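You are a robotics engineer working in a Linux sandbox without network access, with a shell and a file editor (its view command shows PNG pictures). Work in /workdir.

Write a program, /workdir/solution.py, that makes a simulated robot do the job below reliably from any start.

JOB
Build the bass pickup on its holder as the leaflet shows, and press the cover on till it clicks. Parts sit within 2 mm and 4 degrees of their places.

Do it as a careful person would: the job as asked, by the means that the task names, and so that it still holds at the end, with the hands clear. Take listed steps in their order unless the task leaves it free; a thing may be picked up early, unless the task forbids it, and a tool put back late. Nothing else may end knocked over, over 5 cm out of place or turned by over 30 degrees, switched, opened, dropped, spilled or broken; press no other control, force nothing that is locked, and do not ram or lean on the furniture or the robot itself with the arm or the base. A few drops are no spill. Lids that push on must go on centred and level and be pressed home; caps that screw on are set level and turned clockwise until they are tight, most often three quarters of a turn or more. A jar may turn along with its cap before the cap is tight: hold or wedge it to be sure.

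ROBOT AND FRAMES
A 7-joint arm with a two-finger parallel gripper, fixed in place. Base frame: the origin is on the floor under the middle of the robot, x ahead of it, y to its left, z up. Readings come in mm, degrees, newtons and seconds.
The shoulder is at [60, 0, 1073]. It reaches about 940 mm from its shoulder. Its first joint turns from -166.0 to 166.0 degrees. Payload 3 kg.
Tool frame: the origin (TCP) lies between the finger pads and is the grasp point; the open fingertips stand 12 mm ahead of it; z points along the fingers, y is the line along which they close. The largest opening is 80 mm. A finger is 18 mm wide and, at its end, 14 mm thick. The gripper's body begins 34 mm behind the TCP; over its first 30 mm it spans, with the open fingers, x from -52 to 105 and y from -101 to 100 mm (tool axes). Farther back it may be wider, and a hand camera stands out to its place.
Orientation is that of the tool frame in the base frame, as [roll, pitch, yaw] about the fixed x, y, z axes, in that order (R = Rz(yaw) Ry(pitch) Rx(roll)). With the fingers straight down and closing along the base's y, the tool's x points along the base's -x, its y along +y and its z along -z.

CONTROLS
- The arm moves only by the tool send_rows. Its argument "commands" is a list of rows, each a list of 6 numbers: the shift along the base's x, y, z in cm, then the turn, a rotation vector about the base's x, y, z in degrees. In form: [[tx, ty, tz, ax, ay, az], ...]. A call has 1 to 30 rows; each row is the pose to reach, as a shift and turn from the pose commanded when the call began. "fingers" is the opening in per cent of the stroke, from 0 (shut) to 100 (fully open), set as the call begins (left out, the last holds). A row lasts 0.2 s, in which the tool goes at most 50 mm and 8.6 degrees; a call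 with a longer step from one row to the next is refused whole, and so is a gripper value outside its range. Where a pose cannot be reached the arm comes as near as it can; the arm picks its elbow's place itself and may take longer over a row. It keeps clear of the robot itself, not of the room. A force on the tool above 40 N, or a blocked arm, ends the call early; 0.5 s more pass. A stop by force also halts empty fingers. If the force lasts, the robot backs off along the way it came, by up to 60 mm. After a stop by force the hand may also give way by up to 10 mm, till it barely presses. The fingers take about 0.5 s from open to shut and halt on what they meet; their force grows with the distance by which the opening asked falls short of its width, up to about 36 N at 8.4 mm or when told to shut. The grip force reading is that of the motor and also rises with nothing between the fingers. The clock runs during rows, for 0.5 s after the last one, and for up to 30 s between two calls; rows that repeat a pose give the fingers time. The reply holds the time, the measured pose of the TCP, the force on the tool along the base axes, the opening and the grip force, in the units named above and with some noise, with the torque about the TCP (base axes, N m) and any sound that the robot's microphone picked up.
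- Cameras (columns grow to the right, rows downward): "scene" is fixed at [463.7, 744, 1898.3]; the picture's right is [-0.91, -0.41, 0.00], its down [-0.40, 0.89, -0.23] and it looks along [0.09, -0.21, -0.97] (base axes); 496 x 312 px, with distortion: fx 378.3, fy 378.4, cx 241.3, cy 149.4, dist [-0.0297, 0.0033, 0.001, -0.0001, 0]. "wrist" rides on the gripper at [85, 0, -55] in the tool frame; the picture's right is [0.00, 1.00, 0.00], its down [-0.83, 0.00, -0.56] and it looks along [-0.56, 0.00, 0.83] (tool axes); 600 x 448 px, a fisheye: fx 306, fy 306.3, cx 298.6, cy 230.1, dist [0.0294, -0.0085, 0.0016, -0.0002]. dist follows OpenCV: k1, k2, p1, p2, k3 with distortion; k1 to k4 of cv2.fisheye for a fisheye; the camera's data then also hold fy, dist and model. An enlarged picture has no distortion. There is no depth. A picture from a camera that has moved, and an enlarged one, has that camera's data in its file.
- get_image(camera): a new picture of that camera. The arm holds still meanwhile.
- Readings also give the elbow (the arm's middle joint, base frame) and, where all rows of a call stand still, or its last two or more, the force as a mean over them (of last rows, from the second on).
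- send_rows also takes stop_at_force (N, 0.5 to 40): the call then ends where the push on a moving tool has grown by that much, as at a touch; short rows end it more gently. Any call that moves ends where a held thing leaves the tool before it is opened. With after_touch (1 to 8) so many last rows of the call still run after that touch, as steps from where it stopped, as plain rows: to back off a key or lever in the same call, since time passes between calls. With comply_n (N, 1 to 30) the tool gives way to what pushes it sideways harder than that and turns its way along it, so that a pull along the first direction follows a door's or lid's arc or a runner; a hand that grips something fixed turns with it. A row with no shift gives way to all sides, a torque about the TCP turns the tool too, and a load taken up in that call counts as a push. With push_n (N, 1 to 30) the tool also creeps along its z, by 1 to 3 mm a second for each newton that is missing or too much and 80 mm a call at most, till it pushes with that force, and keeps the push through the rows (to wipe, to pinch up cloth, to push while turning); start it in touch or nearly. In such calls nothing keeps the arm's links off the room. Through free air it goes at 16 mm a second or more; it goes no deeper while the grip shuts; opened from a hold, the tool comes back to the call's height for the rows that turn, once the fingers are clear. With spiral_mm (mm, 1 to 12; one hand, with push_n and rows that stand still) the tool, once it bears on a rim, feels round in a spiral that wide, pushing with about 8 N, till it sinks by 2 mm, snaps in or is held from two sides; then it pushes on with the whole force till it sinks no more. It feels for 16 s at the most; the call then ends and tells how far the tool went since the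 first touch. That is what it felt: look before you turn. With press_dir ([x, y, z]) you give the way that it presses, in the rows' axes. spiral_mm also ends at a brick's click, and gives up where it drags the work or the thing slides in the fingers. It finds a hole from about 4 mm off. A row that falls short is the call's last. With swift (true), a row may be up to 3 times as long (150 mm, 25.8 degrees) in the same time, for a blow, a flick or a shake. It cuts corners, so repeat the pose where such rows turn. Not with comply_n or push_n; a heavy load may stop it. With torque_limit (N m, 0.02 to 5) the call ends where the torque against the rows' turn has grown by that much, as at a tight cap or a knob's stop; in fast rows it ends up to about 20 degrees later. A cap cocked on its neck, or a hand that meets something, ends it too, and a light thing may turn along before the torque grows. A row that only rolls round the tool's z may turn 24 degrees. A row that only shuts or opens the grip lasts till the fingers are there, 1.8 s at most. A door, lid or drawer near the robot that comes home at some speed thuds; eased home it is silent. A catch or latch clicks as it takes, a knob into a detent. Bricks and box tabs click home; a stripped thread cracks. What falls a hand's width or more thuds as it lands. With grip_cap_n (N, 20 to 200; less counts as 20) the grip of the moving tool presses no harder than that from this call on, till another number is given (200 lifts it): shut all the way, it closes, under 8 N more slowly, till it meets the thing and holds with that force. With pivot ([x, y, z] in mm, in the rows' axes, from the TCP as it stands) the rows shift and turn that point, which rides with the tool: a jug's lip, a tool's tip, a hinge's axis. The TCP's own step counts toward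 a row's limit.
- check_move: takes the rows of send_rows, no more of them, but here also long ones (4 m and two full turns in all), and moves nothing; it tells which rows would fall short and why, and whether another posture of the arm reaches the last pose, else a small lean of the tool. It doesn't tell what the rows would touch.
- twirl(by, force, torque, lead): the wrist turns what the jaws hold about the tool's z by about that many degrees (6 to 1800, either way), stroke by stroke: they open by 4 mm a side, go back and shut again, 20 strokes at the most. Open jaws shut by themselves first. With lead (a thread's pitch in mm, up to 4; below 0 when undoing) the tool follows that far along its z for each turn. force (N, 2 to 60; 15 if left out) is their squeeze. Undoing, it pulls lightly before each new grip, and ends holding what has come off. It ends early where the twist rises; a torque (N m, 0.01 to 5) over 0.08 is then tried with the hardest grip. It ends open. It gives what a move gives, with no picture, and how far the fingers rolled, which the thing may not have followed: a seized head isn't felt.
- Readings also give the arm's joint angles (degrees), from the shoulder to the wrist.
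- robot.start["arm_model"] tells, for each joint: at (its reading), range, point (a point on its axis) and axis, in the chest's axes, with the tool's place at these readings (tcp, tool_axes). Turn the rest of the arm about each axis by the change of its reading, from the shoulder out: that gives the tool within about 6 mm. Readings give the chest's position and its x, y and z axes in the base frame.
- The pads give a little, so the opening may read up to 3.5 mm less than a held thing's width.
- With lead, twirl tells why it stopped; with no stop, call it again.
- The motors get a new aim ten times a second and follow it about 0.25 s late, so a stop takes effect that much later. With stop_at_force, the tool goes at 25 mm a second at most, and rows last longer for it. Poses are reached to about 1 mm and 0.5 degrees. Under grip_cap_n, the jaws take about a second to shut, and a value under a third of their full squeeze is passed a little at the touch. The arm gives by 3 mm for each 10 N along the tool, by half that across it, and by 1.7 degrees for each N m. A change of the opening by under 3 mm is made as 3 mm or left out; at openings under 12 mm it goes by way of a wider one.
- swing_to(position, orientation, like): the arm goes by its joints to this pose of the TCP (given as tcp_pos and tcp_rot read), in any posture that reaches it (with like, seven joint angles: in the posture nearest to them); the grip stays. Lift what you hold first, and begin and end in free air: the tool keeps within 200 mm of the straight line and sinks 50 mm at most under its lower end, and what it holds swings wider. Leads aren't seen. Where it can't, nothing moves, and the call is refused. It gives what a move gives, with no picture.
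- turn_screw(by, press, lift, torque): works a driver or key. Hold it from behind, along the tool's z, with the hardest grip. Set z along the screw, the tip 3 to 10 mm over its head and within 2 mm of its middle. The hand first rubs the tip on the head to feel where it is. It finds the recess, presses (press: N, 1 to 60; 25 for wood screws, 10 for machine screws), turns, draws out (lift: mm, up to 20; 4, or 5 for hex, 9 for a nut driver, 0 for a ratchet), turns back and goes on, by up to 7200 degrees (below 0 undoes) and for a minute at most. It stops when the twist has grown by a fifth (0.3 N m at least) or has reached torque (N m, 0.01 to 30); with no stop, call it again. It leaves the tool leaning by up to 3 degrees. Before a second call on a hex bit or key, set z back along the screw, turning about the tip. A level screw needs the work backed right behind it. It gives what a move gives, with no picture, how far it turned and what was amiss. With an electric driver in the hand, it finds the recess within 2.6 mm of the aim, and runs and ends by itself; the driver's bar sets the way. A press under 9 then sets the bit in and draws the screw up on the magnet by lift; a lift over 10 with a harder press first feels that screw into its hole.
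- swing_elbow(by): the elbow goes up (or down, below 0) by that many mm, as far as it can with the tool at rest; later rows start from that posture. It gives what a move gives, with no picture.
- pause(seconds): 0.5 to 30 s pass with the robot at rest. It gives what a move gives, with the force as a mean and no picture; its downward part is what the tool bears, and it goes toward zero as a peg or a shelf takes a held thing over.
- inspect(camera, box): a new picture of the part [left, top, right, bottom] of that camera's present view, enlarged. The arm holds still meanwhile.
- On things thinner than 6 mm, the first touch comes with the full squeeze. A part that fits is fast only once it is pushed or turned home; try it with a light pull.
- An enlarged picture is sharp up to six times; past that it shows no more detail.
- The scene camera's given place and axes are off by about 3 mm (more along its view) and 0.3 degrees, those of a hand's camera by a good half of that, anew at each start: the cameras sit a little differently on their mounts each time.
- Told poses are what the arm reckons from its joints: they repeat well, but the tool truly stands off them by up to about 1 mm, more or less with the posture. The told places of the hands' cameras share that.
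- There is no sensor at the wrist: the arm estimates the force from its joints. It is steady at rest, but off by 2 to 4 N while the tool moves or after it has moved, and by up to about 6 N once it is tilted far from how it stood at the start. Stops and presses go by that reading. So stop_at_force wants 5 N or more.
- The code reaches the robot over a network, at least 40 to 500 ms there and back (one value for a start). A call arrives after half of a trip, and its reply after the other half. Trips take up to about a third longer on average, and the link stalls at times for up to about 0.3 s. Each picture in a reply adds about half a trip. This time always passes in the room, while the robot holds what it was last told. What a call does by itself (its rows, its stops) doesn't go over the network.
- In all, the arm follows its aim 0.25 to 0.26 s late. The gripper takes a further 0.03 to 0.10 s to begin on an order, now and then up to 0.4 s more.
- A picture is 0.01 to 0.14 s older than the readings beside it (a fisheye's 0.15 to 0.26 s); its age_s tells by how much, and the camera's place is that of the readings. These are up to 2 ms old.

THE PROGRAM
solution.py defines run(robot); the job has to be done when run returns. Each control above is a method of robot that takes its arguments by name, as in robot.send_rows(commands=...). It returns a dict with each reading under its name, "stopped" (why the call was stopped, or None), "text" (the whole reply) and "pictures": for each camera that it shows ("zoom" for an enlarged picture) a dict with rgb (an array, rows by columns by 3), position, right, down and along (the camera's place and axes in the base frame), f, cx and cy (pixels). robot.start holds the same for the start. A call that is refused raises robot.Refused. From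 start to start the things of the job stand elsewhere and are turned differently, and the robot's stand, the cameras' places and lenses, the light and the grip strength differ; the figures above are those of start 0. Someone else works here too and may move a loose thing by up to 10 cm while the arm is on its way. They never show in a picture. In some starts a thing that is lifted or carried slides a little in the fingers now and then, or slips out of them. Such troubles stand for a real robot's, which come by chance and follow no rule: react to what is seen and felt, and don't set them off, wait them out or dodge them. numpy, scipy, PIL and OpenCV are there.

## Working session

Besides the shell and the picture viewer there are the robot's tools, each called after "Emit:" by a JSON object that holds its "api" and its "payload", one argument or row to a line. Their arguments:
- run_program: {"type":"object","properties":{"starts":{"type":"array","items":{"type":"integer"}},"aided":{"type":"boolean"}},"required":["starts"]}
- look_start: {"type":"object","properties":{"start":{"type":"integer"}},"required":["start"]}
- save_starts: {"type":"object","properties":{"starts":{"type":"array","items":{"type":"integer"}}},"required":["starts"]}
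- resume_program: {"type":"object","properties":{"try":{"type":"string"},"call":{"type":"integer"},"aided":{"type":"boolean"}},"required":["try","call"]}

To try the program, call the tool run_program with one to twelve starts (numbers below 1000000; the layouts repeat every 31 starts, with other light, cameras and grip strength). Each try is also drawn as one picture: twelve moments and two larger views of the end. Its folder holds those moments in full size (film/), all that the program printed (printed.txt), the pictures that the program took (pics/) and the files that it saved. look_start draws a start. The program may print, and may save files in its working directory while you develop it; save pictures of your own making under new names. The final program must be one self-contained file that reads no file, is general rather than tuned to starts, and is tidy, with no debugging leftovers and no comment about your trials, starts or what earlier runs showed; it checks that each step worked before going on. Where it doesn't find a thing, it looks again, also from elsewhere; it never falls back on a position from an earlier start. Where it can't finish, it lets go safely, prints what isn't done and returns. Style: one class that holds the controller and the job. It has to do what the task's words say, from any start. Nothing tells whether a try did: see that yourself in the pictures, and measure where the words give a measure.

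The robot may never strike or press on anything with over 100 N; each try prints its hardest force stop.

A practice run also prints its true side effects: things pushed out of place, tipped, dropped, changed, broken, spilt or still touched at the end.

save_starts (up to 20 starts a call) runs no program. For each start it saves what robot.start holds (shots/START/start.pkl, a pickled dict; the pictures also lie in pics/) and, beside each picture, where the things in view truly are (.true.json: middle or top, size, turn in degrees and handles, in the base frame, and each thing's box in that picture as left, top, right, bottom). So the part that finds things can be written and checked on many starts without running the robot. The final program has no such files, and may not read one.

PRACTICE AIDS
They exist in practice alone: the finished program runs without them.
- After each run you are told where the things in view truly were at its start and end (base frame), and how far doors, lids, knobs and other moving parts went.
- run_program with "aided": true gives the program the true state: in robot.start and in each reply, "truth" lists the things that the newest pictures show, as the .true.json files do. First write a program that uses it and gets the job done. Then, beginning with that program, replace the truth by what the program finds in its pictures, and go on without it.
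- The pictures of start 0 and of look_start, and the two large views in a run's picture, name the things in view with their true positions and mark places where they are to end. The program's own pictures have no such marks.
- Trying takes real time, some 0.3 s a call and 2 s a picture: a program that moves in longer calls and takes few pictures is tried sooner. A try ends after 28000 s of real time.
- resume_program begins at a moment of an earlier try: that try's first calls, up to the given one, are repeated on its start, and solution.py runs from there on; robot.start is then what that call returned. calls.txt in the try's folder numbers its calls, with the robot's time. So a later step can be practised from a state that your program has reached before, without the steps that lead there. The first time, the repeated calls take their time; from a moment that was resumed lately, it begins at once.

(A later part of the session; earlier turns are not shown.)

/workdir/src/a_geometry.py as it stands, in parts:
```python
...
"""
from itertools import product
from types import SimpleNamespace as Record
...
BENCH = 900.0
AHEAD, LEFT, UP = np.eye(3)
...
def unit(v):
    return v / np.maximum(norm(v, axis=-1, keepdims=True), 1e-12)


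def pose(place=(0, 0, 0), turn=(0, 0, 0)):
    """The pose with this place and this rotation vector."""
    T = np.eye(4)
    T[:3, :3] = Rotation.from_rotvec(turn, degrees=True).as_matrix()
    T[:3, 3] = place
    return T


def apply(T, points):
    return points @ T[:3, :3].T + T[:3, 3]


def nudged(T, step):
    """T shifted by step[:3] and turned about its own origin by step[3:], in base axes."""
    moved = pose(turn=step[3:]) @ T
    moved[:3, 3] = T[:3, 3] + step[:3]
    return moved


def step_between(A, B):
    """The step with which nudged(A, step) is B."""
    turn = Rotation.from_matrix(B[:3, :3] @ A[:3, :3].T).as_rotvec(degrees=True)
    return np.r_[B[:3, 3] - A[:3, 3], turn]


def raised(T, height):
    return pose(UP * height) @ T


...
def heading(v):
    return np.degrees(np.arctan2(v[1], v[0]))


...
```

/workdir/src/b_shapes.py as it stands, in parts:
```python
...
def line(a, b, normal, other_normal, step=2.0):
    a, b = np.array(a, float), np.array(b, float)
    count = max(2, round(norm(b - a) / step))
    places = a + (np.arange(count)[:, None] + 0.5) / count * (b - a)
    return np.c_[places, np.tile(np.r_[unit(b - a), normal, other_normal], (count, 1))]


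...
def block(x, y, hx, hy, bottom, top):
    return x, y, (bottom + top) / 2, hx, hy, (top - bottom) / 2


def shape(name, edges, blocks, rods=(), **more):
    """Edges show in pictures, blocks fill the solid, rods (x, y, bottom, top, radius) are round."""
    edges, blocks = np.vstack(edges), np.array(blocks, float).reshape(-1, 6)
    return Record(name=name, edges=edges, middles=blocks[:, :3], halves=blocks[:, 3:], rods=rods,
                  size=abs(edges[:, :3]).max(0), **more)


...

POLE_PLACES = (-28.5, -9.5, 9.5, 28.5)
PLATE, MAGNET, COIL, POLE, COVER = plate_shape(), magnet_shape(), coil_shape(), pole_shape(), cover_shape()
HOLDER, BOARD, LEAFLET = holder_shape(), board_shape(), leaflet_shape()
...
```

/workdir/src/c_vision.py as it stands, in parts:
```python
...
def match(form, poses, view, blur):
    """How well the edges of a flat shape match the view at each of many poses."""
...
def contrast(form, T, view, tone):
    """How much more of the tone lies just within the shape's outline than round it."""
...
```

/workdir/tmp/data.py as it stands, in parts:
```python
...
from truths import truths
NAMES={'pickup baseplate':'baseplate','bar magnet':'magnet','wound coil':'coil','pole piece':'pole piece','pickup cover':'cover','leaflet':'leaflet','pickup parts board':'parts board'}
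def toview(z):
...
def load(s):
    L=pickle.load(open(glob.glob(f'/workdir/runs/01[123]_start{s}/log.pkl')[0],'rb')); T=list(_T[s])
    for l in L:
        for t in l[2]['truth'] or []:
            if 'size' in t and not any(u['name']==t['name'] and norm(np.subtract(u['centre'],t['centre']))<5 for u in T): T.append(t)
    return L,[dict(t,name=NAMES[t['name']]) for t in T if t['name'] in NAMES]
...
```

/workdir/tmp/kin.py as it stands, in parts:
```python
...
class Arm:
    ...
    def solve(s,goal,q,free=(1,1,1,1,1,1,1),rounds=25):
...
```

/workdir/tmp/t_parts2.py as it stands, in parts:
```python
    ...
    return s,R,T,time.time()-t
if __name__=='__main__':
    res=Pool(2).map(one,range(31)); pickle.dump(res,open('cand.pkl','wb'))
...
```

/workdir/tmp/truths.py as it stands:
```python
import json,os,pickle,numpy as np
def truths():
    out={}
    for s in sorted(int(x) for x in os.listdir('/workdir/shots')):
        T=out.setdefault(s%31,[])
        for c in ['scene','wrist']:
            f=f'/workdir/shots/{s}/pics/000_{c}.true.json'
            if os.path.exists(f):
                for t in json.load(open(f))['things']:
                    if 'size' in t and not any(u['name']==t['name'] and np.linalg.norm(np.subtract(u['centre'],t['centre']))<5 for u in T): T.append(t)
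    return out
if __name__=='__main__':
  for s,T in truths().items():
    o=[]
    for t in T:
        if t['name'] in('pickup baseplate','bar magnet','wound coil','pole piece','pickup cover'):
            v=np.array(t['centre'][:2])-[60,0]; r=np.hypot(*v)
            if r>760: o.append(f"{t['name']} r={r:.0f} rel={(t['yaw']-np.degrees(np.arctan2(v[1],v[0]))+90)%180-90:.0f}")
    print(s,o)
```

```bash
cd /workdir/src
python - <<'E'
s=open('b_shapes.py').read()
s=s.replace('''POLE_PLACES = (''','''def solid(name, blocks, step):
    """A shape made of blocks alone."""
    edges = []
    for row in blocks:
        centre, half = np.array(row[:3]), np.array(row[3:])
        for axis, s, t in product(range(3), SIDES, SIDES):
            ends = centre + half * np.roll([(-1, s, t), (1, s, t)], axis, 1)
            edges += [line(*ends, UP, UP, step), np.c_[ends, np.zeros((2, 9))]]
    return shape(name, edges, blocks)


@cache
def fingers_shape(opening, stroke=0):
    """Both fingers in the tool's frame, with the room they sweep in closing by stroke."""
    steps = ((8.8, -stroke / 2, 14.3, -6, 12), (10, 9, 20, -15, -6), (11, 11, 26, -37, -15))
    return solid("fingers", [block(0, s * (opening + inner + outer) / 2, hx, (outer - inner) / 2, back, front)
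                             for s in SIDES for hx, inner, outer, back, front in steps], 4)


def pads_shape(opening):
    """The edges of the finger pads that the wrist camera sees."""
    ends = [((8.8, 9.27, -4.5), (8.8, 9.27, 7)), ((7, 8.25, -5.67), (-7, 8.25, -5.67)),
            ((6.56, 1, 11.2), (6.76, 9, 11.2)), ((-8.7, 0.7, -5.67), (-8.7, 7.5, -5.67)),
            ((8.8, 0.7, -5.67), (8.8, 9, -5.67)), ((8.8, -0.15, -5), (8.8, -0.15, 0)),
            ((-8.7, -0.15, -5), (-8.7, -0.15, 0))]
    edges = [line(*(np.array(pair) + LEFT * opening / 2) * (1, s, 1), AHEAD, AHEAD, 0.6)
             for pair in ends for s in SIDES]
    return shape("pads", edges, [block(0, 0, 0, 0, 0, 0)])


POLE_PLACES = (''')
s=s.replace("LEAN = ",'''PALM = solid("palm", [block(0, 0, 21, 101, -46, -35), block(0, 0, 31, 103, -105, -46),
                      block(-27, 0, 27, 15, -85, -43), block(88, 0, 20, 14, -80, -51),
                      block(55, 0, 30, 8, -100, -72)], 12)
LEAN = ''')
open('b_shapes.py','w').write(s)
s=open('a_geometry.py').read()
s=s.replace("from itertools","from functools import cache\nfrom itertools")
open('a_geometry.py','w').write(s)
E
cat > d_arm.py <<'E'
# ---------------------------------------------------------------- room and arm

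def thing(form, T, **more):
    return Record(shape=form, T=T, **more)


def distance(points, body):
    """Signed distance of each point from the body's blocks."""
    beyond = abs(apply(inv(body.T), points)[..., None, :] - body.shape.middles) - body.shape.halves
    return (norm(np.maximum(beyond, 0), axis=-1) + np.minimum(beyond.max(-1), 0)).min(-1)


def gap(body, others, enough=12.0):
    """The least distance of the body from the others, told up to enough."""
    least = enough
    for other in others:
        for a, b in ((body, other), (other, body)):
            points = apply(a.T, a.shape.edges[:, :3])
            near = (abs(apply(inv(b.T), points)) < b.shape.size + enough).all(1)
            if near.any():
                least = min(least, distance(points[near], b).min())
    return least


def lowest(body):
    return apply(body.T, body.shape.edges[:, :3])[:, 2].min()


def arm_model(start):
    """Joint axes, and balls (link, centre, radius) that enclose the arm, at the model's own posture."""
    told, chest = start["arm_model"], np.array(start["chest position"])
    points, axes = chest + told["point"], unit(np.array(told["axis"]))
    tool = pose(chest + told["tcp"])
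    tool[:3, :3] = Rotation.from_matrix(np.transpose(told["tool_axes"])).as_matrix()
    shoulder, elbow, wrist, flange = points[[1, 3, 4, 6]]
    out = unit(flange - wrist - axes[6] * ((flange - wrist) @ axes[6]))
    balls = [(2, shoulder + axes[2] * d, 62) for d in (120, 170, 220)]
    balls += [(2, elbow + axes[3] * d, 60) for d in (-52, 0, 52)]
    balls += [(4, wrist - axes[4] * back + axes[5] * aside, radius) for back, aside, radius in (
        (340, 0, 65), (290, 0, 58), (245, 5, 58), (200, 30, 54), (150, 55, 46), (100, 72, 42),
        (50, 78, 44), (0, 70, 54), (0, 0, 58))]
    balls += [(5, wrist + out * ahead + axes[6] * down, 50)
              for ahead, down in ((44, 0), (88, -35), (88, 0), (88, 45))]
    balls += [(6, apply(tool, np.array([0, y, -135])), 52) for y in (-40, 0, 40)]
    links, centres, radii = map(np.array, zip(*balls))
    return Record(at=np.array(told["at"]), limits=np.array(told["range"]), points=points, axes=axes,
                  tool=tool, links=links, centres=np.c_[centres, np.ones(len(balls))], radii=radii)


def link_frames(arm, postures):
    """For each posture, how each of the seven links has moved from the model's posture."""
    T, frames = np.eye(4), []
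    for angles, point, axis in zip((np.atleast_2d(postures) - arm.at).T, arm.points, arm.axes):
        joint = np.tile(np.eye(4), (len(angles), 1, 1))
        joint[:, :3, :3] = Rotation.from_rotvec(np.outer(angles, axis), degrees=True).as_matrix()
        joint[:, :3, 3] = point - joint[:, :3, :3] @ point
        T = T @ joint
        frames.append(T)
    return np.stack(frames, 1)


def tool_poses(arm, postures):
    return link_frames(arm, postures)[:, 6] @ arm.tool


def arm_gap(arm, postures, body):
    centres = np.einsum("nkij,kj->nki", link_frames(arm, postures)[:, arm.links, :3], arm.centres)
    return (np.minimum(distance(centres, body), centres[..., 2] - BENCH) - arm.radii).min(1)


def postures_for(arm, goals, swivel):
    """Elbow-up postures for the tool poses with the third joint at swivel, and which of them hold."""
    goals = np.asarray(goals)
    postures = np.tile([0.0, 30, 0, 85, 0, 70, 0], (len(goals), 1)) + np.outer(swivel, [-0.45, 0, 1, 0, -0.3, 0, 0])
    postures[:, 0] += heading((goals[:, :3, 3] - arm.points[0]).T)
    postures[:, 6] = heading((goals[:, :3, :1] * tool_poses(arm, postures)[:, :3, :2]).sum(1).T)
    for _ in range(20):
        frames = link_frames(arm, postures)
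        tools = frames[:, 6] @ arm.tool
        turns = Rotation.from_matrix(goals[:, :3, :3] @ tools[:, :3, :3].transpose(0, 2, 1)).as_rotvec()
        errors = np.c_[(goals - tools)[:, :3, 3] / 300, turns]
        axes = np.einsum("nkij,kj->nki", frames[..., :3, :3], arm.axes)
        points = np.einsum("nkij,kj->nki", frames[..., :3, :3], arm.points) + frames[..., :3, 3]
        effects = np.concatenate([np.cross(axes, tools[:, None, :3, 3] - points) / 300, axes], 2)
        effects[:, 2] = 0
        damping = np.eye(6) * (1e-4 + 0.05 * (errors ** 2).sum(1))[:, None, None]
        steps = (effects @ np.linalg.solve(effects.transpose(0, 2, 1) @ effects + damping, errors[..., None]))[..., 0]
        postures += np.degrees(steps / np.maximum(1, 2 * abs(steps).max(1, keepdims=True)))
        postures[:, 3] = np.maximum(postures[:, 3], 30)
    centre = arm.limits[6].mean()
    postures[:, 6] = (postures[:, 6] - centre + 180) % 360 - 180 + centre
    free = ((postures > arm.limits[:, 0] + 6) & (postures < arm.limits[:, 1] - 6)).all(1)
    return postures, free & (norm(errors, axis=1) < 1e-3) & (postures[:, 3] > STRAIGHTEST_ELBOW)


STRAIGHTEST_ELBOW = 40
DOWN = pose(turn=(180, 0, 0))


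E
cd ../tmp; cat > t5.py <<'E'
from data import *
F=pickle.load(open('fix.pkl','rb')); SW=(-60,-40,-20,0,20,40,60)
for s in range(31):
    L,T=load(s); arm=arm_model(pickle.load(open(f'/workdir/shots/{s}/start.pkl','rb'))); leaf=thing(LEAFLET,F[s]['leaflet'])
    pts=[('H',F[s]['holder'][:3,3]+UP*35)]+[(t['name'][:3],np.array(t['centre'])+UP*8) for t in T if t['name'] not in('leaflet','parts board')]
    o=f'{s} '
    for n,p in pts:
        G=np.array([pose(p)@DOWN]*len(SW)); q,ok=postures_for(arm,G,SW); g=arm_gap(arm,q,leaf)
        if not ok.any() and (q[:,3]<41).all(): o+=f' {n}:far{norm(p[:2]-[60,0]):.0f}'
        elif g[3]<25 or n=='H': o+=f' {n}:'+','.join(f'{x:.0f}' for x in g)
    print(o)
E
python t5.py
```

```text
0  H:118,108,87,73,63,35,-4 coi:17,14,8,13,-3,-24,-50 cov:far838
1  H:118,118,118,115,99,79,45
2  H:118,118,117,105,97,80,41 pol:11,-4,-23,-45,-60,-45,-60 pol:100,67,38,15,-7,-27,-37 pol:21,21,21,21,21,21,21 cov:61,38,28,22,17,15,-27
3  H:118,118,118,118,109,91,58 coi:56,37,22,10,1,-8,-22 pol:9,9,9,9,9,9,9 pol:21,21,21,21,21,21,21 cov:12,5,-2,-1,6,-9,-35
4  H:118,118,117,107,96,73,35 mag:84,52,23,-0,-19,-30,-40 coi:-48,-49,-57,-55,-47,-48,-50 cov:far810
5  H:93,96,101,96,86,71,40 pol:15,15,15,15,15,12,7 cov:-33,-34,-25,-18,-5,-5,-41
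6  H:77,72,74,66,54,34,2 coi:-36,-46,-35,-6,-14,-26,-54 pol:16,-1,-5,-13,-12,-12,-37 pol:2,-8,-13,-12,-6,-2,-35 cov:far876
7  H:118,118,118,118,108,90,57 bas:42,27,16,8,2,-5,-19 pol:84,57,36,17,-7,-31,-41 pol:12,12,12,12,12,12,12
8  H:101,90,86,78,63,42,8 bas:100,69,43,23,11,-2,-11 coi:far828 pol:17,17,16,14,13,11,9 cov:-26,-23,-18,3,6,-13,-47
9  H:118,118,118,118,107,89,57 pol:24,24,24,24,24,24,3 cov:24,12,6,1,2,-0,-38
10  H:118,118,118,118,118,118,118
11  H:118,111,98,90,78,54,16 coi:3,-3,-7,2,8,-13,-37 pol:20,20,20,20,20,20,14 pol:8,8,8,8,8,8,-21 pol:69,40,17,3,-3,-11,-23 cov:far885
12  H:103,92,87,79,64,43,9 mag:18,12,6,14,18,4,-34 coi:-25,-27,-34,-23,-17,-15,-39 pol:23,23,23,23,23,19,11 pol:14,14,14,14,12,9,6 cov:far832 pol:-25,-20,-14,8,7,-17,-44 pol:-7,-28,-31,-42,-41,-34,-47
13  H:78,69,66,60,50,31,-2
14  H:76,72,74,66,54,35,3 pol:-21,-33,-33,-42,-34,-31,-55 pol:-45,-44,-47,-40,-37,-26,-44 pol:61,39,28,24,19,14,-15 cov:far835
15  H:64,80,84,79,73,61,39 cov:-64,-58,-32,-7,9,1,-36
16  H:105,98,94,88,78,61,30 pol:10,10,10,10,10,8,-7 pol:13,6,15,24,35,27,-14 cov:-28,-19,-11,6,21,5,-33
17  H:118,118,118,118,118,118,118
18  H:118,118,118,118,118,118,118 pol:19,19,19,19,19,19,19
19  H:71,66,70,66,53,34,2 mag:far836 coi:far869 pol:12,12,12,12,12,-6,-28 pol:38,15,4,-1,-6,-10,-32 pol:-54,-47,-30,-0,-2,-18,-40 cov:-24,-15,-11,12,14,-8,-32
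20  H:118,111,97,90,77,52,15 pol:far805 cov:far854
21  H:118,118,118,118,108,90,57 pol:3,3,3,3,3,3,3 cov:68,45,29,13,-2,-16,-25
22  H:118,118,118,118,118,118,118
23  H:118,118,118,118,118,118,118
24  H:118,118,118,118,118,118,118 pol:17,17,17,17,17,17,17
25  H:67,62,58,54,39,18,-15 coi:far885 pol:19,-1,-14,-12,-21,-19,-47 cov:far806
26  H:118,118,118,108,98,75,37 coi:-30,-47,-46,-56,-52,-49,-49 pol:22,22,22,22,22,22,17 cov:far838
27  H:118,109,95,87,77,52,14 coi:far829 pol:10,10,10,10,10,10,7 pol:51,27,12,7,0,1,-28 cov:far925
28  H:72,66,61,54,39,18,-14 bas:25,7,-1,-4,-8,-9,-44 coi:-21,-22,-31,-16,-24,-30,-53 cov:far890 pol:28,28,28,24,21,18,9 pol:2,2,2,2,2,-2,-20
29  H:118,118,118,107,99,76,37 bas:99,84,51,22,-4,-31,-41 pol:16,16,16,16,16,16,16 cov:far817
30  H:74,66,62,58,42,20,-13 mag:far820 pol:-18,-10,-1,11,-6,-22,-32 pol:8,8,8,8,8,-11,-35 pol:-32,-29,-29,-30,-34,-40,-47 cov:far874
```

```bash
cd /workdir/tmp; cat > t6.py <<'E'
from data import *
from multiprocessing import Pool
F=pickle.load(open('fix.pkl','rb')); SW=(-110,-85,-60,-35,-10,15,40)
FORM={'baseplate':PLATE,'magnet':MAGNET,'coil':COIL,'cover':COVER,'pole piece':POLE}
def best(arm,leaf,G,info,w):
    keep=[k for k,g in enumerate(G) if min(lowest(thing(PALM,g))-4,lowest(thing(fingers_shape(w),g)))>BENCH]
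    G=np.repeat(np.array(G)[keep],len(SW),0); sw=np.tile(SW,len(keep)); q,ok=postures_for(arm,G,sw); g=np.where(ok,arm_gap(arm,q,leaf),-999); k=g.argmax()
    return f"{g[k]:.0f} {info[keep[k//len(SW)]]} sw{sw[k]} q4={q[k,3]:.0f}" if ok.any() else 'none'
def one(s):
    L,T=load(s); arm=arm_model(pickle.load(open(f'/workdir/shots/{s}/start.pkl','rb'))); leaf=thing(LEAFLET,F[s]['leaflet']); o=''
    for t in T:
        if t['name'] not in FORM: continue
        f=FORM[t['name']]; P=pose((*t['centre'][:2],t['foot_top_z'][0]),UP*t['yaw']); r=norm(P[:2,3]-[60,0])
        q,ok=postures_for(arm,np.array([raised(P,16)@DOWN@pose(turn=UP*a) for a in (0,180) for _ in SW]),SW*2)
        if r<740 or np.where(ok,arm_gap(arm,q,leaf),-99).max()>20: continue
        o+=f"\n{s} {t['name'][:5]} r={r:.0f} "
        for rolls in ((0,),(-15,15)):
            G=[];info=[]
            xs={POLE.name:(0,),MAGNET.name:(-7,7),PLATE.name:(-22,22)}.get(f.name,(-25,0,25))
            for x,a,p,ro in product(xs,range(0,360,30) if f is POLE else (0,180),range(-30,51,10),rolls):
                G.append(P@pose((x,0,{POLE.name:20,COVER.name:22,COIL.name:17}.get(f.name,14)),UP*a)@DOWN@pose(turn=LEFT*-p)@pose(turn=AHEAD*ro)@pose((0,0,-3))); info.append((x,p,ro))
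            o+=' | '+best(arm,leaf,G,info,20)
        if f is not POLE:
            G=[];info=[]; tips=[apply(P,np.array([x*(f.size[0]-8),y*(f.size[1]-4),f.size[2]])) for x in SIDES for y in SIDES]; tip=min(tips,key=lambda p:norm(p[:2]-[60,0]))
            for a,p,ro in product(range(0,360,20),range(-30,51,10),(-15,0,15)):
                G.append(pose(tip,UP*a)@DOWN@pose(turn=LEFT*-p)@pose(turn=AHEAD*ro)@pose((0,0,-14))); info.append((p,ro))
            o+=' | drag '+best(arm,leaf,G,info,0)
    return o
if __name__=='__main__': print(''.join(Pool(2).map(one,range(31))))
E
time python t6.py
```

```text
multiprocessing.pool.RemoteTraceback: 
"""
Traceback (most recent call last):
  File "/workdir/tmp/t6.py", line 22, in one
    o+=' | '+best(arm,leaf,G,info,20)
             ~~~~^^^^^^^^^^^^^^^^^^^^
  File "/workdir/tmp/t6.py", line 7, in best
    G=np.repeat(np.array(G)[keep],len(SW),0); sw=np.tile(SW,len(keep)); q,ok=postures_for(arm,G,sw); g=np.where(ok,arm_gap(arm,q,leaf),-999); k=g.argmax()
                                                                                                                                                ~~~~~~~~^^
ValueError: attempt to get argmax of an empty sequence
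"""

The above exception was the direct cause of the following exception:

Traceback (most recent call last):
  File "/workdir/tmp/t6.py", line 29, in <module>
    if __name__=='__main__': print(''.join(Pool(2).map(one,range(31))))
                                           ~~~~~~~~~~~^^^^^^^^^^^^^^^
ValueError: attempt to get argmax of an empty sequence

real	0m6.639s
user	0m11.964s
sys	0m0.243s
```

```bash
cd /workdir/tmp; sed -i 's/LEFT\*-p/LEFT*p/g; s/^    G=np.repeat(np.array(G)\[keep\]/    if not keep: return "none"\n&/' t6.py; time python t6.py
```

```text
0 cover r=838  | 90 (-25, 30, 0) sw-60 q4=77 | 78 (-25, 20, -15) sw-85 q4=58 | drag 100 (30, 0) sw-60 q4=81
2 pole  r=795  | 94 (0, -20, 0) sw-60 q4=76 | 89 (0, -10, -15) sw-85 q4=73
3 cover r=757  | 49 (25, 10, 0) sw-60 q4=84 | 70 (25, -30, 15) sw-60 q4=90 | drag 83 (30, 0) sw-85 q4=89
4 coil r=794  | -0 (25, 20, 0) sw-10 q4=74 | 31 (25, 10, -15) sw-60 q4=80 | drag 61 (40, -15) sw-60 q4=82
4 cover r=810  | 86 (25, 30, 0) sw-60 q4=86 | 78 (25, 20, -15) sw-85 q4=72 | drag 101 (-20, 0) sw-85 q4=81
5 cover r=770  | 7 (-25, 10, 0) sw40 q4=65 | 41 (-25, -20, -15) sw15 q4=86 | drag 61 (40, 0) sw-85 q4=93
6 coil r=778  | 5 (25, -20, 0) sw15 q4=62 | 20 (25, -10, -15) sw-10 q4=84 | drag 46 (-30, 15) sw-60 q4=95
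6 cover r=876  | none | none | drag 10 (40, 15) sw-85 q4=67
8 coil r=828  | 82 (-25, -20, 0) sw-85 q4=67 | 64 (-25, 10, 15) sw-85 q4=68 | drag 96 (-20, 0) sw-85 q4=77
8 cover r=760  | 72 (-25, 30, 0) sw-85 q4=83 | 61 (-25, 40, -15) sw-85 q4=69 | drag 86 (-30, -15) sw-85 q4=84
11 coil r=759  | 89 (-25, -20, 0) sw-85 q4=80 | 48 (-25, 10, 15) sw-60 q4=90 | drag 101 (-20, 0) sw-85 q4=79
11 cover r=885  | none | none | drag 35 (40, 15) sw-85 q4=68
12 coil r=776  | 20 (25, -10, 0) sw15 q4=73 | 77 (0, 10, -15) sw-85 q4=80 | drag 90 (20, 0) sw-85 q4=84
12 cover r=832  | none | -19 (-25, 0, -15) sw15 q4=58 | drag 41 (40, 0) sw-85 q4=77
12 pole  r=755  | 60 (0, 40, 0) sw-85 q4=77 | 61 (0, 20, -15) sw-85 q4=83
12 pole  r=784  | 93 (0, -20, 0) sw-85 q4=79 | 91 (0, 0, 15) sw-85 q4=74
14 pole  r=787  | 95 (0, -20, 0) sw-85 q4=78 | 91 (0, 0, 15) sw-85 q4=72
14 pole  r=790  | 78 (0, 20, 0) sw-85 q4=76 | 80 (0, -20, 15) sw-85 q4=79
14 cover r=835  | -6 (-25, 50, 0) sw-10 q4=73 | 7 (-25, 50, -15) sw-10 q4=81 | drag 42 (30, 15) sw-85 q4=78
15 cover r=766  | 50 (25, -20, 0) sw-10 q4=93 | 52 (25, 10, -15) sw-10 q4=93 | drag 64 (-10, 0) sw-10 q4=90
16 cover r=752  | 68 (-25, 30, 0) sw-85 q4=85 | 75 (-25, -20, -15) sw-85 q4=93 | drag 89 (20, -15) sw-85 q4=93
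19 magne r=836  | 3 (-7, 40, 0) sw-85 q4=73 | none | drag 56 (30, 15) sw-85 q4=71
19 coil r=869  | -28 (-25, 50, 0) sw-10 q4=69 | -31 (-25, -10, 15) sw15 q4=49 | drag 19 (40, 15) sw-85 q4=69
19 pole  r=768  | 37 (0, 40, 0) sw-60 q4=94 | 39 (0, 40, 15) sw-60 q4=95
19 cover r=756  | 39 (-25, -10, 0) sw-10 q4=84 | 54 (-25, 0, 15) sw-85 q4=85 | drag 70 (40, 0) sw-60 q4=94
20 pole  r=805  | 75 (0, -30, 0) sw-85 q4=81 | 76 (0, -20, -15) sw-85 q4=76
20 cover r=854  | 68 (-25, 40, 0) sw-60 q4=77 | 71 (-25, 30, 15) sw-85 q4=75 | drag 88 (-20, -15) sw-85 q4=75
25 coil r=885  | none | none | drag 10 (50, -15) sw-60 q4=73
25 cover r=806  | 17 (25, 20, 0) sw-60 q4=81 | 30 (25, 30, -15) sw-60 q4=88 | drag 37 (40, -15) sw-60 q4=86
26 coil r=792  | 74 (25, -30, 0) sw-60 q4=78 | 63 (25, -10, -15) sw-85 q4=79 | drag 91 (10, -15) sw-85 q4=84
26 cover r=838  | 53 (25, 50, 0) sw-85 q4=80 | 76 (25, -30, 15) sw-85 q4=78 | drag 100 (-30, 0) sw-60 q4=79
27 coil r=829  | -38 (-25, 40, 0) sw15 q4=58 | 3 (-25, -10, 15) sw-85 q4=64 | drag 68 (-30, 0) sw-85 q4=77
27 cover r=925  | none | none | drag 14 (50, -15) sw-85 q4=58
28 coil r=787  | 43 (-25, 40, 0) sw-85 q4=74 | 40 (-25, 10, 15) sw-60 q4=81 | drag 62 (40, -15) sw-60 q4=82
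28 cover r=890  | 35 (-25, 40, 0) sw-85 q4=64 | 37 (-25, 40, -15) sw-85 q4=59 | drag 53 (40, 15) sw-85 q4=61
29 cover r=817  | none | 73 (-25, -30, -15) sw-60 q4=56 | drag 100 (30, 0) sw-60 q4=79
30 magne r=820  | 82 (-7, -30, 0) sw-60 q4=73 | none | drag 92 (-20, 0) sw-85 q4=74
30 pole  r=757  | 42 (0, 40, 0) sw-60 q4=83 | 45 (0, 40, -15) sw-60 q4=88
30 pole  r=796  | 70 (0, -30, 0) sw-85 q4=77 | 71 (0, -30, -15) sw-60 q4=85
30 cover r=874  | 16 (-25, 40, 0) sw-85 q4=70 | 18 (-25, 40, -15) sw-85 q4=64 | drag 37 (50, 0) sw-60 q4=81
real	0m8.639s
user	0m16.431s
sys	0m0.239s
```

```bash
cd /workdir/tmp; cat > t7.py <<'E'
from t6 import *
import t6
t6.SW=(-100,-85,-70,-55,-35,-10,15)
def one(a):
    s,name=a
    L,T=load(s); arm=arm_model(pickle.load(open(f'/workdir/shots/{s}/start.pkl','rb'))); leaf=thing(LEAFLET,F[s]['leaflet'])
    t=[t for t in T if t['name']==name][0]
    f=FORM[t['name']]; P=pose((*t['centre'][:2],t['foot_top_z'][0]),UP*t['yaw']); v=apply(inv(P),np.array([60,0,0.])); sx,sy=np.sign(v[:2])
    o=f"\n{s} {t['name'][:5]} r={norm(v[:2]):.0f} rel={np.degrees(np.arctan(abs(v[1]/v[0]))):.0f}"
    for lab,tip in (('hook',(sx*(f.size[0]-8),-sy*(f.size[1]+3),f.size[2]-4)),('far',(sx*(f.size[0]-8),-sy*(f.size[1]-6),f.size[2])),('mid',(sx*(f.size[0]-8),0,f.size[2]))):
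        G=[];info=[]
        for a,p,ro in product(range(0,360,15),(-35,-25,20,30,40,50,58),(-15,0,15)):
            G.append(pose(apply(P,np.array(tip)),UP*a)@DOWN@pose(turn=LEFT*p)@pose(turn=AHEAD*ro)@pose((8*np.sign(p),0,-11))); info.append((round((a+(p<0)*180-heading(P[:2,3]-[60,0])+180)%360-180),p,ro))
        o+=f' | {lab} '+best(arm,leaf,G,info,0)
    return o
if __name__=='__main__': print(''.join(Pool(2).map(one,[(4,'coil'),(6,'cover'),(11,'cover'),(12,'cover'),(14,'cover'),(19,'coil'),(19,'magnet'),(25,'coil'),(27,'coil'),(27,'cover'),(30,'cover')])))
E
time python t7.py
```

```text
4 coil r=794 rel=55 | hook 49 (-43, 40, -15) sw-70 q4=76 | far 52 (-43, 40, -15) sw-70 q4=79 | mid 58 (-73, 40, 0) sw-70 q4=75
6 cover r=876 rel=86 | hook -24 (-52, 58, 0) sw-35 q4=44 | far -22 (-52, 58, 15) sw-70 q4=65 | mid -10 (-52, 58, 15) sw-70 q4=68
11 cover r=885 rel=81 | hook -13 (-53, 58, 15) sw-70 q4=58 | far 2 (22, 58, -15) sw-70 q4=63 | mid 16 (22, 58, -15) sw-70 q4=67
12 cover r=832 rel=86 | hook 16 (-42, 40, 15) sw-85 q4=72 | far 25 (-42, 40, 15) sw-85 q4=75 | mid 31 (-27, 40, 0) sw-85 q4=76
14 cover r=835 rel=50 | hook 28 (8, 58, -15) sw-70 q4=81 | far 35 (8, 58, -15) sw-70 q4=83 | mid 38 (8, 58, -15) sw-70 q4=85
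19 coil r=869 rel=37 | hook -1 (-5, 40, -15) sw-85 q4=69 | far 5 (-20, 40, 0) sw-85 q4=71 | mid 10 (-65, 40, 15) sw-85 q4=68
19 magne r=836 rel=39 | hook 43 (-26, 40, 0) sw-70 q4=78 | far 55 (-41, 40, 15) sw-70 q4=81 | mid 55 (-41, 40, 15) sw-70 q4=81
25 coil r=885 rel=63 | hook -2 (-44, 50, 15) sw-70 q4=61 | far 5 (-44, 50, 15) sw-70 q4=64 | mid 9 (-14, 50, 0) sw-70 q4=66
27 coil r=829 rel=66 | hook 53 (-6, 40, -15) sw-70 q4=76 | far 63 (-6, 40, -15) sw-70 q4=79 | mid 65 (-36, 40, 0) sw-70 q4=79
27 cover r=925 rel=75 | hook none | far -28 (-40, 58, 15) sw-70 q4=42 | mid -6 (-40, 58, 15) sw-70 q4=49
30 cover r=874 rel=17 | hook 40 (-45, 40, 15) sw-70 q4=73 | far 41 (-45, 40, 15) sw-70 q4=74 | mid 40 (0, 40, -15) sw-70 q4=75
real	0m5.697s
user	0m10.338s
sys	0m0.196s
```

```bash
cd /workdir/src; python - <<'E'
s=open('d_arm.py').read()
a=s.index("    balls = [(2, shoulder"); b=s.index("    links, centres, radii")
s=s[:a]+'''    balls = [(2, shoulder + axes[2] * d, 58) for d in (130, 175, 220)]
    balls += [(2, elbow + axes[3] * d, 55) for d in (-58, -20, 20, 58)]
    balls += [(2, (elbow + shoulder + axes[2] * 240) / 2 - axes[3] * 30, 55),
              (3, (elbow + wrist - axes[4] * 310) / 2 + axes[3] * 30, 55)]
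    balls += [(4, wrist - axes[4] * back + axes[5] * aside, radius) for back, aside, radius in (
        (300, 0, 57), (260, 0, 56), (220, 10, 53), (185, 45, 43), (150, 70, 35), (115, 78, 35),
        (80, 82, 37), (45, 82, 42), (0, 80, 50), (0, 35, 52), (0, -5, 52))]
    balls += [(5, wrist + out * ahead + axes[6] * down, 47)
              for ahead, down in ((44, 0), (88, -35), (88, 5), (88, 45))]
    balls += [(6, apply(tool, np.array([0, y, -128])), 46) for y in (-40, 0, 40)]
'''+s[b:]
open('d_arm.py','w').write(s)
E
cd ../tmp; cat > t8.py <<'E'
from t6 import *
def one(a):
    s,name=a; rng=np.random.default_rng(0)
    L,T=load(s); arm=arm_model(pickle.load(open(f'/workdir/shots/{s}/start.pkl','rb'))); leaf=thing(LEAFLET,F[s]['leaflet'])
    t=[t for t in T if t['name']==name][0]
    f=FORM[t['name']]; P=pose((*t['centre'][:2],t['foot_top_z'][0]),UP*t['yaw']); v=apply(inv(P),np.array([60,0,0.])); sx,sy=np.sign(v[:2]); az=heading(P[:2,3]-[60,0])
    o=f"\n{s} {t['name'][:5]} r={norm(v[:2]):.0f} rel={np.degrees(np.arctan(abs(v[1]/v[0]))):.0f}"
    hand=np.vstack([PALM.edges[:,:3]]); fing=fingers_shape(0).edges[:,:3]
    for lab,tip in (('hook',(sx*(f.size[0]-8),-sy*(f.size[1]+3),f.size[2]-4)),('mid',(sx*(f.size[0]-8),0,f.size[2]))):
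        mu=np.array([0,30,0,-50.]); sd=np.array([60,25,15,50.])
        for it in range(5):
            X=mu+sd*rng.normal(size=(400,4)); G=np.array([pose((0,0,0),UP*(a+az))@DOWN@pose(turn=LEFT*p)@pose(turn=AHEAD*r) for a,p,r,_ in X])
            low=fing[(G[:,2,:3]@fing.T).argmin(1)]; G[:,:3,3]=apply(P,np.array(tip))-np.einsum('nij,nj->ni',G[:,:3,:3],low)
            q,ok=postures_for(arm,G,X[:,3]); g=np.where(ok&((G[:,2,:3]@hand.T).min(1)+G[:,2,3]>905),arm_gap(arm,q,leaf),-999); k=np.argsort(-g)[:25]; mu=X[k].mean(0); sd=X[k].std(0)*1.2
        k=k[0]; c=np.einsum("nkij,kj->nki", link_frames(arm, q[k])[:, arm.links, :3], arm.centres)[0]; b=(np.minimum(distance(c,leaf),c[:,2]-900)-arm.radii)
        o+=f' | {lab} {g[k]:.0f} {X[k].round()} q4={q[k,3]:.0f} ball{b.argmin()} {apply(inv(leaf.T),c[b.argmin()]).round()}'
    return o
if __name__=='__main__': print(''.join(Pool(2).map(one,[(6,'cover'),(11,'cover'),(12,'cover'),(19,'coil'),(25,'coil'),(27,'cover')])))
E
time python t8.py
```

```text
6 cover r=876 rel=86 | hook -22 [-34.  53.  -1. -78.] q4=59 ball3 [243. 254. -17.] | mid 3 [-20.  56.  -9. -76.] q4=68 ball3 [269. 254.  -9.]
11 cover r=885 rel=81 | hook 1 [-28.  56.  -1. -75.] q4=59 ball8 [254. 117.  36.] | mid 28 [-27.  55.  -1. -75.] q4=66 ball8 [275. 120.  53.]
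12 cover r=832 rel=86 | hook 23 [-27.  55.  -4. -74.] q4=76 ball8 [284. 139.  28.] | mid 41 [-28.  52.   8. -74.] q4=79 ball3 [301. 258.  36.]
19 coil r=869 rel=37 | hook 9 [-31.  52.  -8. -77.] q4=73 ball9 [244. 142.  57.] | mid 19 [-22.  46.  -6. -77.] q4=76 ball3 [284. 268.   4.]
25 coil r=885 rel=63 | hook 4 [-21.  52. -11. -71.] q4=62 ball3 [268. 274. -21.] | mid 14 [-25.  51. -10. -70.] q4=67 ball10 [221. 161.  69.]
27 cover r=925 rel=75 | hook -999 [ -82.   56.  -26. -140.] q4=30 ball24 [  15. -203.  252.] | mid 14 [ 18.  61.   4. -76.] q4=55 ball4 [275. 199.  26.]
real	0m3.412s
user	0m6.589s
sys	0m0.064s
```

```bash
cd /workdir; cat > solution.py <<'E'
import sys; sys.path.insert(0,'/workdir/tmp')
from data import *
def run(robot):
    arm=arm_model(robot.start); np.set_printoptions(precision=2,suppress=True)
    def tool(r): 
        T=pose(r['tcp_pos']); T[:3,:3]=Rotation.from_euler('xyz',r['tcp_rot'],degrees=True).as_matrix(); return T
    def swing(G,sw):
        q,ok=postures_for(arm,[G],[sw]); t=time.time()
        r=robot.swing_to(position=G[:3,3].tolist(),orientation=Rotation.from_matrix(G[:3,:3]).as_euler('xyz',degrees=True).tolist(),like=q[0].tolist())
        print('swing',ok,q[0].round(),np.array(r['joint angles'])-q[0],step_between(G,tool(r)),r['time_s'],round(time.time()-t,1)); return r
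    def sim(q,d,n):
        T=tool_poses(arm,q)[0]
        for k in range(n*3):
            G=nudged(T,d*min(1,(k+1)/(n*2))); Fr=link_frames(arm,q)[0]; t=Fr[6]@arm.tool; e=step_between(t,G); e[3:]=np.radians(e[3:])
            a=np.einsum('kij,kj->ki',Fr[:,:3,:3],arm.axes); p=np.einsum('kij,kj->ki',Fr[:,:3,:3],arm.points)+Fr[:,:3,3]
            q=q+np.degrees(np.linalg.pinv(np.c_[np.cross(a,t[:3,3]-p),a].T)@e)
        return q
    def rows(r0,d,n,hold=0,**kw):
        d=np.array(d,float); t=time.time()
        r=robot.send_rows(commands=[list(d*min(1,(k+1)/n)/[10,10,10,1,1,1]) for k in range(n+hold)],**kw)
        print('rows',d,n,'err',step_between(tool(r0),tool(r))-d,'q',np.array(r['joint angles']).round(),'sim',(sim(np.array(r0['joint angles']),d,max(n,4))-r['joint angles']).round(),r['force'],r['stopped'],r['time_s'],round(time.time()-t,1)); return r
    r=rows(robot.start,[0,0,60,0,0,0],2)
    r=swing(pose((400,500,1200))@DOWN@pose(turn=UP*140),-35)
    G=pose((330,680,1030),UP*50)@DOWN@pose(turn=LEFT*40)
    r=swing(G,-75)
    r=rows(r,[0,0,0,0,0,0],3)
    r=rows(r,[0,0,-30,0,0,0],3)
    r=rows(r,[0,0,-30,0,0,0],10)
    r=rows(r,[0,0,60,0,0,0],2)
    r=rows(r,[60,-200,0,0,0,-40],6)
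    r=swing(pose((450,400,1030))@DOWN@pose(turn=UP*180),0)
    for d in ([.1,0,0],[.2,0,0],[0,.3,0],[-.5,0,0],[0,0,-.3],[0,0,1],[0,-1,0],[2,2,0]): r=rows(r,d+[0,0,0],1)
    r=rows(r,[0,0,0,0,0,.3],1); r=rows(r,[0,0,0,.3,0,0],1)
    r=rows(r,[30,0,0,0,0,0],1); r=rows(r,[0,0,0,0,0,0],1); r=rows(r,[-30,0,0,0,0,0],1,2);  r=rows(r,[0,0,0,0,0,0],1)
    r=rows(r,[-100,100,0,0,0,90],12)
    r=rows(r,[0,0,-110,0,0,0],4,fingers=0)
    r=rows(r,[0,0,-14,0,0,0],14,stop_at_force=5); print(r['tcp_pos'],r['text'])
    r=rows(r,[0,0,0,0,0,0],3); print(r['tcp_pos'])
    r=rows(r,[0,0,-2,0,0,0],2,2); print(r['tcp_pos'])
    r=rows(r,[0,0,-2,0,0,0],2,2); print(r['tcp_pos'])
    r=rows(r,[0,0,10,0,0,0],2,2); print(r['tcp_pos'])
E
```

```text
(no output)
```

Emit:
{"api": "run_program", "payload": {
  "starts": [10]
}}

```text
start 10: the program ran to its end; ended at 51 s after 30 calls; force stops 0; side effects: none; picture: runs/014_start10/film.png
truly, at the start (base frame, mm): pickup baseplate middle [571.0, 236.0, 908.0], turned -168.0 degrees; bar magnet middle [415.0, 173.0, 919.0], turned 52.0 degrees; wound coil middle [476.0, 572.0, 907.0], turned 87.0 degrees; pole piece middle [579.0, 370.0, 909.0], turned -158.0 degrees; pole piece middle [605.0, 335.0, 909.0], turned -73.0 degrees; pole piece middle [490.0, 484.0, 909.0], turned -7.0 degrees; pole piece middle [568.0, 340.0, 909.0], turned -104.0 degrees; pickup cover middle [402.0, 343.0, 912.0], turned 72.0 degrees; fret spacing card middle [499.0, 698.0, 902.0], turned -152.0 degrees; blue bar clamp pad middle [341.0, 404.0, 747.0], slid to -0.0 (shut 0.0, open 25.0)
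truly, at the end (base frame, mm): pickup baseplate middle [571.0, 236.0, 908.0], turned -168.0 degrees; bar magnet middle [415.0, 173.0, 919.0], turned 52.0 degrees; wound coil middle [476.0, 572.0, 907.0], turned 87.0 degrees; pole piece middle [579.0, 370.0, 909.0], turned -158.0 degrees; pole piece middle [605.0, 335.0, 909.0], turned -73.0 degrees; pole piece middle [490.0, 484.0, 909.0], turned -7.0 degrees; pole piece middle [568.0, 340.0, 909.0], turned -104.0 degrees; pickup cover middle [402.0, 343.0, 912.0], turned 72.0 degrees; blue bar clamp middle [340.0, 490.0, 734.0], turned -90.0 degrees; fret spacing card middle [499.0, 698.0, 902.0], turned -152.0 degrees; grey bar clamp middle [330.0, 470.0, 595.0], turned -90.0 degrees; pickup parts board middle [488.0, 165.0, 908.0], turned -90.0 degrees; blue pencil middle [546.0, 807.0, 906.0], turned -162.0 degrees; outer handscrew handle middle [677.0, 694.0, 926.0], turned to -0.0 degrees (shut 0.0, open 360.0); mahogany offcut middle [410.0, 888.0, 933.0], turned -135.0 degrees; blue masking tape roll middle [651.0, 772.0, 971.0], turned -90.0 degrees
truly, parts that move: blue bar clamp pad slides from 0 (shut) to 25 (open) mm: -0 at the start, -0 to -0 on the way, -0 at the end; outer handscrew handle turns from 0 (shut) to 360 (open) degrees: -0 at the start, -0 to -0 on the way, -0 at the end; inner handscrew handle turns from 0 (shut) to 360 (open) degrees: -0 at the start, -0 to -0 on the way, -0 at the end; blue bar clamp jaw slides from 0 (shut) to 420 (open) mm: 0 at the start, 0 to 0 on the way, 0 at the end; blue bar clamp handle turns from 0 (shut) to 360 (open) degrees: -0 at the start, -0 to -0 on the way, -0 at the end; grey bar clamp pad slides from 0 (shut) to 25 (open) mm: 0 at the start,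 0 to 0 on the way, 0 at the end; grey bar clamp jaw slides from 0 (shut) to 420 (open) mm: 0 at the start, 0 to 0 on the way, 0 at the end
.   0. ] q [ 52.   8.  -9. 115.   2.  57.  42.] sim [ 0.  0.  0. -0.  0.  0.  0.] [-2.1, 0.2, -1.0] None 34.7 0.8
rows [-30.   0.   0.   0.   0.   0.] 1 err [0.2 0.1 0.5 0.  0.  0. ] q [ 54.   4.  -8. 119.   1.  56.  44.] sim [ 0. -0. -0.  0.  0. -0. -0.] [0.6, -0.1, -0.7] None 36.0 1.1
rows [0. 0. 0. 0. 0. 0.] 1 err [ 0.   0.1 -0.1  0.   0.   0. ] q [ 54.   4.  -8. 119.   1.  56.  44.] sim [ 0.  0.  0.  0. -0.  0.  0.] [0.6, 0.0, -0.7] None 36.9 1.5
rows [-100.  100.    0.    0.    0.   90.] 12 err [-0.3   0.   -0.4   0.   -0.47 -0.1 ] q [ 56.   8.   4. 115.  -0.  57. -30.] sim [ 2.  0. -2. -0.  0.  1. -0.] [-0.5, -1.3, 0.4] None 40.1 2.8
rows [   0.    0. -110.    0.    0.    0.] 4 err [ 0.1  0.4  0.3 -0.   0.  -0.1] q [ 58.  17.   2. 120.  -0.  43. -30.] sim [-2.  0.  2. -0. -1.  0.  1.] [-1.7, -0.5, -0.2] None 41.6 1.4
rows [  0.   0. -14.   0.   0.   0.] 14 err [-0.2 -0.1  5.4  0.   0.   0. ] q [ 58.  18.   2. 120.  -1.  42. -30.] sim [ 0.  1. -0.  0.  0. -1. -0.] [-1.0, 0.0, 0.4] stopped in row 12: the force on the tool changed by as much as was asked; the commanded pose now lies on the row's line, as far along as the tool got 44.7 4.5
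[351.5, 501.6, 912.4] time_s: 44.7
tcp_pos: [351.5, 501.6, 912.4]
tcp_rot: [179.9, 0.1, -89.7]
force: [-1.0, 0.0, 0.4]
ft_torque: [-0.07, -0.1, 0.06]
grip_width: 0.0
grip_force: 23.1
joint angles: [58.0, 17.5, 1.8, 120.4, -0.6, 42.0, -30.1]
elbow: [150.1, 149.0, 1348.9]
joints allow a turn about the tool's z of: [180.0, -210.0]
chest position: [-0.1, -0.1, 1072.9]
chest axes: [[1.0, 0.0, 0.0], [0.0, 1.0, 0.0], [0.0, 0.0, 1.0]]
stopped in row 12: the force on the tool changed by as much as was asked; the commanded pose now lies on the row's line, as far along as the tool got
rows [0. 0. 0. 0. 0. 0.] 3 err [0.1 0.  0.1 0.  0.  0. ] q [ 58.  18.   2. 120.  -1.  42. -30.] sim [0. 0. 0. 0. 0. 0. 0.] [-0.9, 0.2, 0.2] None 46.0 1.0
[351.6, 501.6, 912.5]
rows [ 0.  0. -2.  0.  0.  0.] 2 err [0.  0.  1.9 0.  0.  0. ] q [ 58.  18.   2. 120.  -1.  42. -30.] sim [-0.  0. -0.  0.  0. -0. -0.] [-1.4, -1.1, 4.0] None 47.6 1.1
[351.6, 501.6, 912.4]
rows [ 0.  0. -2.  0.  0.  0.] 2 err [ 0.   0.   2.   0.  -0.1 -0. ] q [ 58.  18.   2. 120.  -1.  42. -30.] sim [ 0.  0. -0.  0. -0. -0.  0.] [-2.3, -2.3, 8.2] None 49.1 2.0
[351.6, 501.6, 912.4]
rows [ 0.  0. 10.  0.  0.  0.] 2 err [ 0.2  0.1 -4.1 -0.   0.1  0. ] q [ 58.  17.   2. 120.  -1.  43. -30.] sim [ 0. -0. -0. -0. -0.  1.  0.] [-0.5, -0.4, -1.4] None 50.7 1.4
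[351.8, 501.7, 918.3]
```

```bash
cd /workdir; head -21 runs/014_start10/printed.txt
```

```text
rows [ 0.  0. 60.  0.  0.  0.] 2 err [ 0.  -0.4 -0.1  0.   0.   0. ] q [ 68.  -5.   1. 100.   0.  84.  69.] sim [ 1.  0. -1. -0. -0.  0. -0.] [-1.8, -0.7, -0.8] None 1.0 1.0
swing [ True] [ 88.  10. -35.  89.   5.  83.  12.] [-1.7  -0.11  2.   -0.08 -0.38  0.26  0.11] [-0.1  -0.1  -0.3  -0.21  0.09  0.2 ] 3.3 2.1
swing [ True] [ 132.   57.  -75.  103.   74.   32. -200.] [-1.33 -4.2   3.5   0.55 -4.7  -3.62  1.57] [-0.3  -0.5  -0.7   0.22  0.11 -0.11] 9.2 4.8
rows [0. 0. 0. 0. 0. 0.] 3 err [0.2 0.  0.  0.  0.  0. ] q [ 131.   53.  -72.  104.   69.   28. -199.] sim [ 0.  0.  0.  0.  0.  0. -0.] [-1.4, -1.4, -0.8] None 10.5 1.8
rows [  0.   0. -30.   0.   0.   0.] 3 err [0.1 0.6 0.4 0.  0.  0. ] q [ 129.   54.  -67.  104.   71.   25. -201.] sim [ 0.  1. -1. -0.  1.  1. -0.] [-1.7, -1.9, -0.3] None 11.8 1.2
rows [  0.   0. -30.   0.   0.   0.] 10 err [ 0.6 -0.2  0.4  0.   0.   0. ] q [ 127.   56.  -64.  104.   75.   23. -203.] sim [-0. -0.  0.  0. -0. -0.  0.] [-1.6, -0.1, 0.9] None 14.5 2.4
rows [ 0.  0. 60.  0.  0.  0.] 2 err [-0.5  -0.2   0.2  -0.08  0.06  0.1 ] q [ 131.   53.  -71.  104.   68.   28. -199.] sim [-0.  0.  0. -0.  0. -0.  0.] [-2.1, -0.2, -1.5] None 15.7 1.6
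rows [  60. -200.    0.    0.    0.  -40.] 6 err [-0.4  -0.1   0.2   0.12 -0.05  0.16] q [ 94.   2. -35. 130. -58.  34. -85.] sim [ 53.  63. -56.  -0. 118.   2. -80.] [-0.8, 1.2, -0.5] None 19.6 3.6
swing [ True] [ 46.   4.   0. 120.  -0.  56.  46.] [ 8.37  0.14 -8.6  -0.21  0.9   0.27 -0.53] [ 0.5 -0.3  0.6  0.   0.2 -0.2] 23.6 3.9
rows [0.1 0.  0.  0.  0.  0. ] 1 err [-0.2 -0.1 -0.4 -0.1  0.   0.2] q [ 54.   4.  -9. 119.   1.  56.  45.] sim [-0.  0. -0. -0.  0.  0.  0.] [-1.4, -0.2, -1.4] None 24.5 0.8
rows [0.2 0.  0.  0.  0.  0. ] 1 err [-0.2  0.1  0.1  0.   0.   0. ] q [ 54.   4.  -9. 119.   1.  56.  45.] sim [-0.  0. -0. -0. -0.  0. -0.] [-1.3, -0.1, -1.2] None 25.4 0.8
rows [0.  0.3 0.  0.  0.  0. ] 1 err [ 0.  -0.3  0.   0.   0.   0. ] q [ 54.   4.  -9. 119.   1.  56.  45.] sim [ 0.  0.  0. -0.  0.  0.  0.] [-1.3, -0.2, -1.3] None 26.4 1.2
rows [-0.5  0.   0.   0.   0.   0. ] 1 err [0.3 1.3 0.1 0.  0.  0. ] q [ 54.   4.  -9. 119.   1.  56.  45.] sim [-0. -0.  0.  0. -0. -0. -0.] [-1.2, -0.4, -1.6] None 27.3 0.7
rows [ 0.   0.  -0.3  0.   0.   0. ] 1 err [ 0.  -0.1  0.3  0.   0.   0. ] q [ 54.   4.  -9. 119.   1.  56.  45.] sim [-0.  0.  0. -0.  0. -0. -0.] [-1.4, -0.4, -1.5] None 28.2 0.8
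rows [0. 0. 1. 0. 0. 0.] 1 err [ 0.  0. -1.  0.  0.  0.] q [ 54.   4.  -9. 119.   1.  56.  45.] sim [ 0. -0. -0. -0. -0.  0.  0.] [-1.3, -0.5, -1.5] None 29.1 0.7
rows [ 0. -1.  0.  0.  0.  0.] 1 err [-0.9 -0.5 -0.1  0.  -0.1  0. ] q [ 54.   4.  -9. 120.   1.  56.  45.] sim [ 0.  0. -0. -0.  0.  0. -0.] [0.0, 0.7, -1.6] None 30.1 0.8
rows [2. 2. 0. 0. 0. 0.] 1 err [ 0.7 -0.2  0.  -0.   0.1 -0. ] q [ 54.   5.  -9. 119.   1.  57.  45.] sim [ 0. -0. -0.  0. -0. -0.  0.] [0.4, -0.7, -0.5] None 31.0 0.8
rows [0.  0.  0.  0.  0.  0.3] 1 err [-0.1  0.   0.1  0.   0.   0.2] q [ 54.   5.  -8. 119.   1.  57.  44.] sim [-0.  0. -0. -0. -0.  0.  0.] [0.4, -0.7, -0.7] None 31.9 1.4
rows [0.  0.  0.  0.3 0.  0. ] 1 err [ 0.   0.   0.  -0.3  0.   0. ] q [ 54.   5.  -8. 119.   1.  57.  45.] sim [-0. -0. -0.  0.  0. -0. -0.] [0.4, -0.8, -0.9] None 32.8 0.9
rows [30.  0.  0.  0.  0.  0.] 1 err [ 0.1  0.   0.7  0.5  0.  -0. ] q [ 52.   8.  -9. 114.   2.  57.  42.] sim [ 0.  0. -0. -0. -0.  0.  0.] [-1.8, 0.5, -1.3] None 33.8 0.9
rows [0. 0. 0. 0. 0. 0.] 1 err [-0.3 -0.1 -0.4  0.   0.   0. ] q [ 52.   8.  -9. 115.   2.  57.  42.] sim [ 0.  0.  0. -0.  0.  0.  0.] [-2.1, 0.2, -1.0] None 34.7 0.8
```

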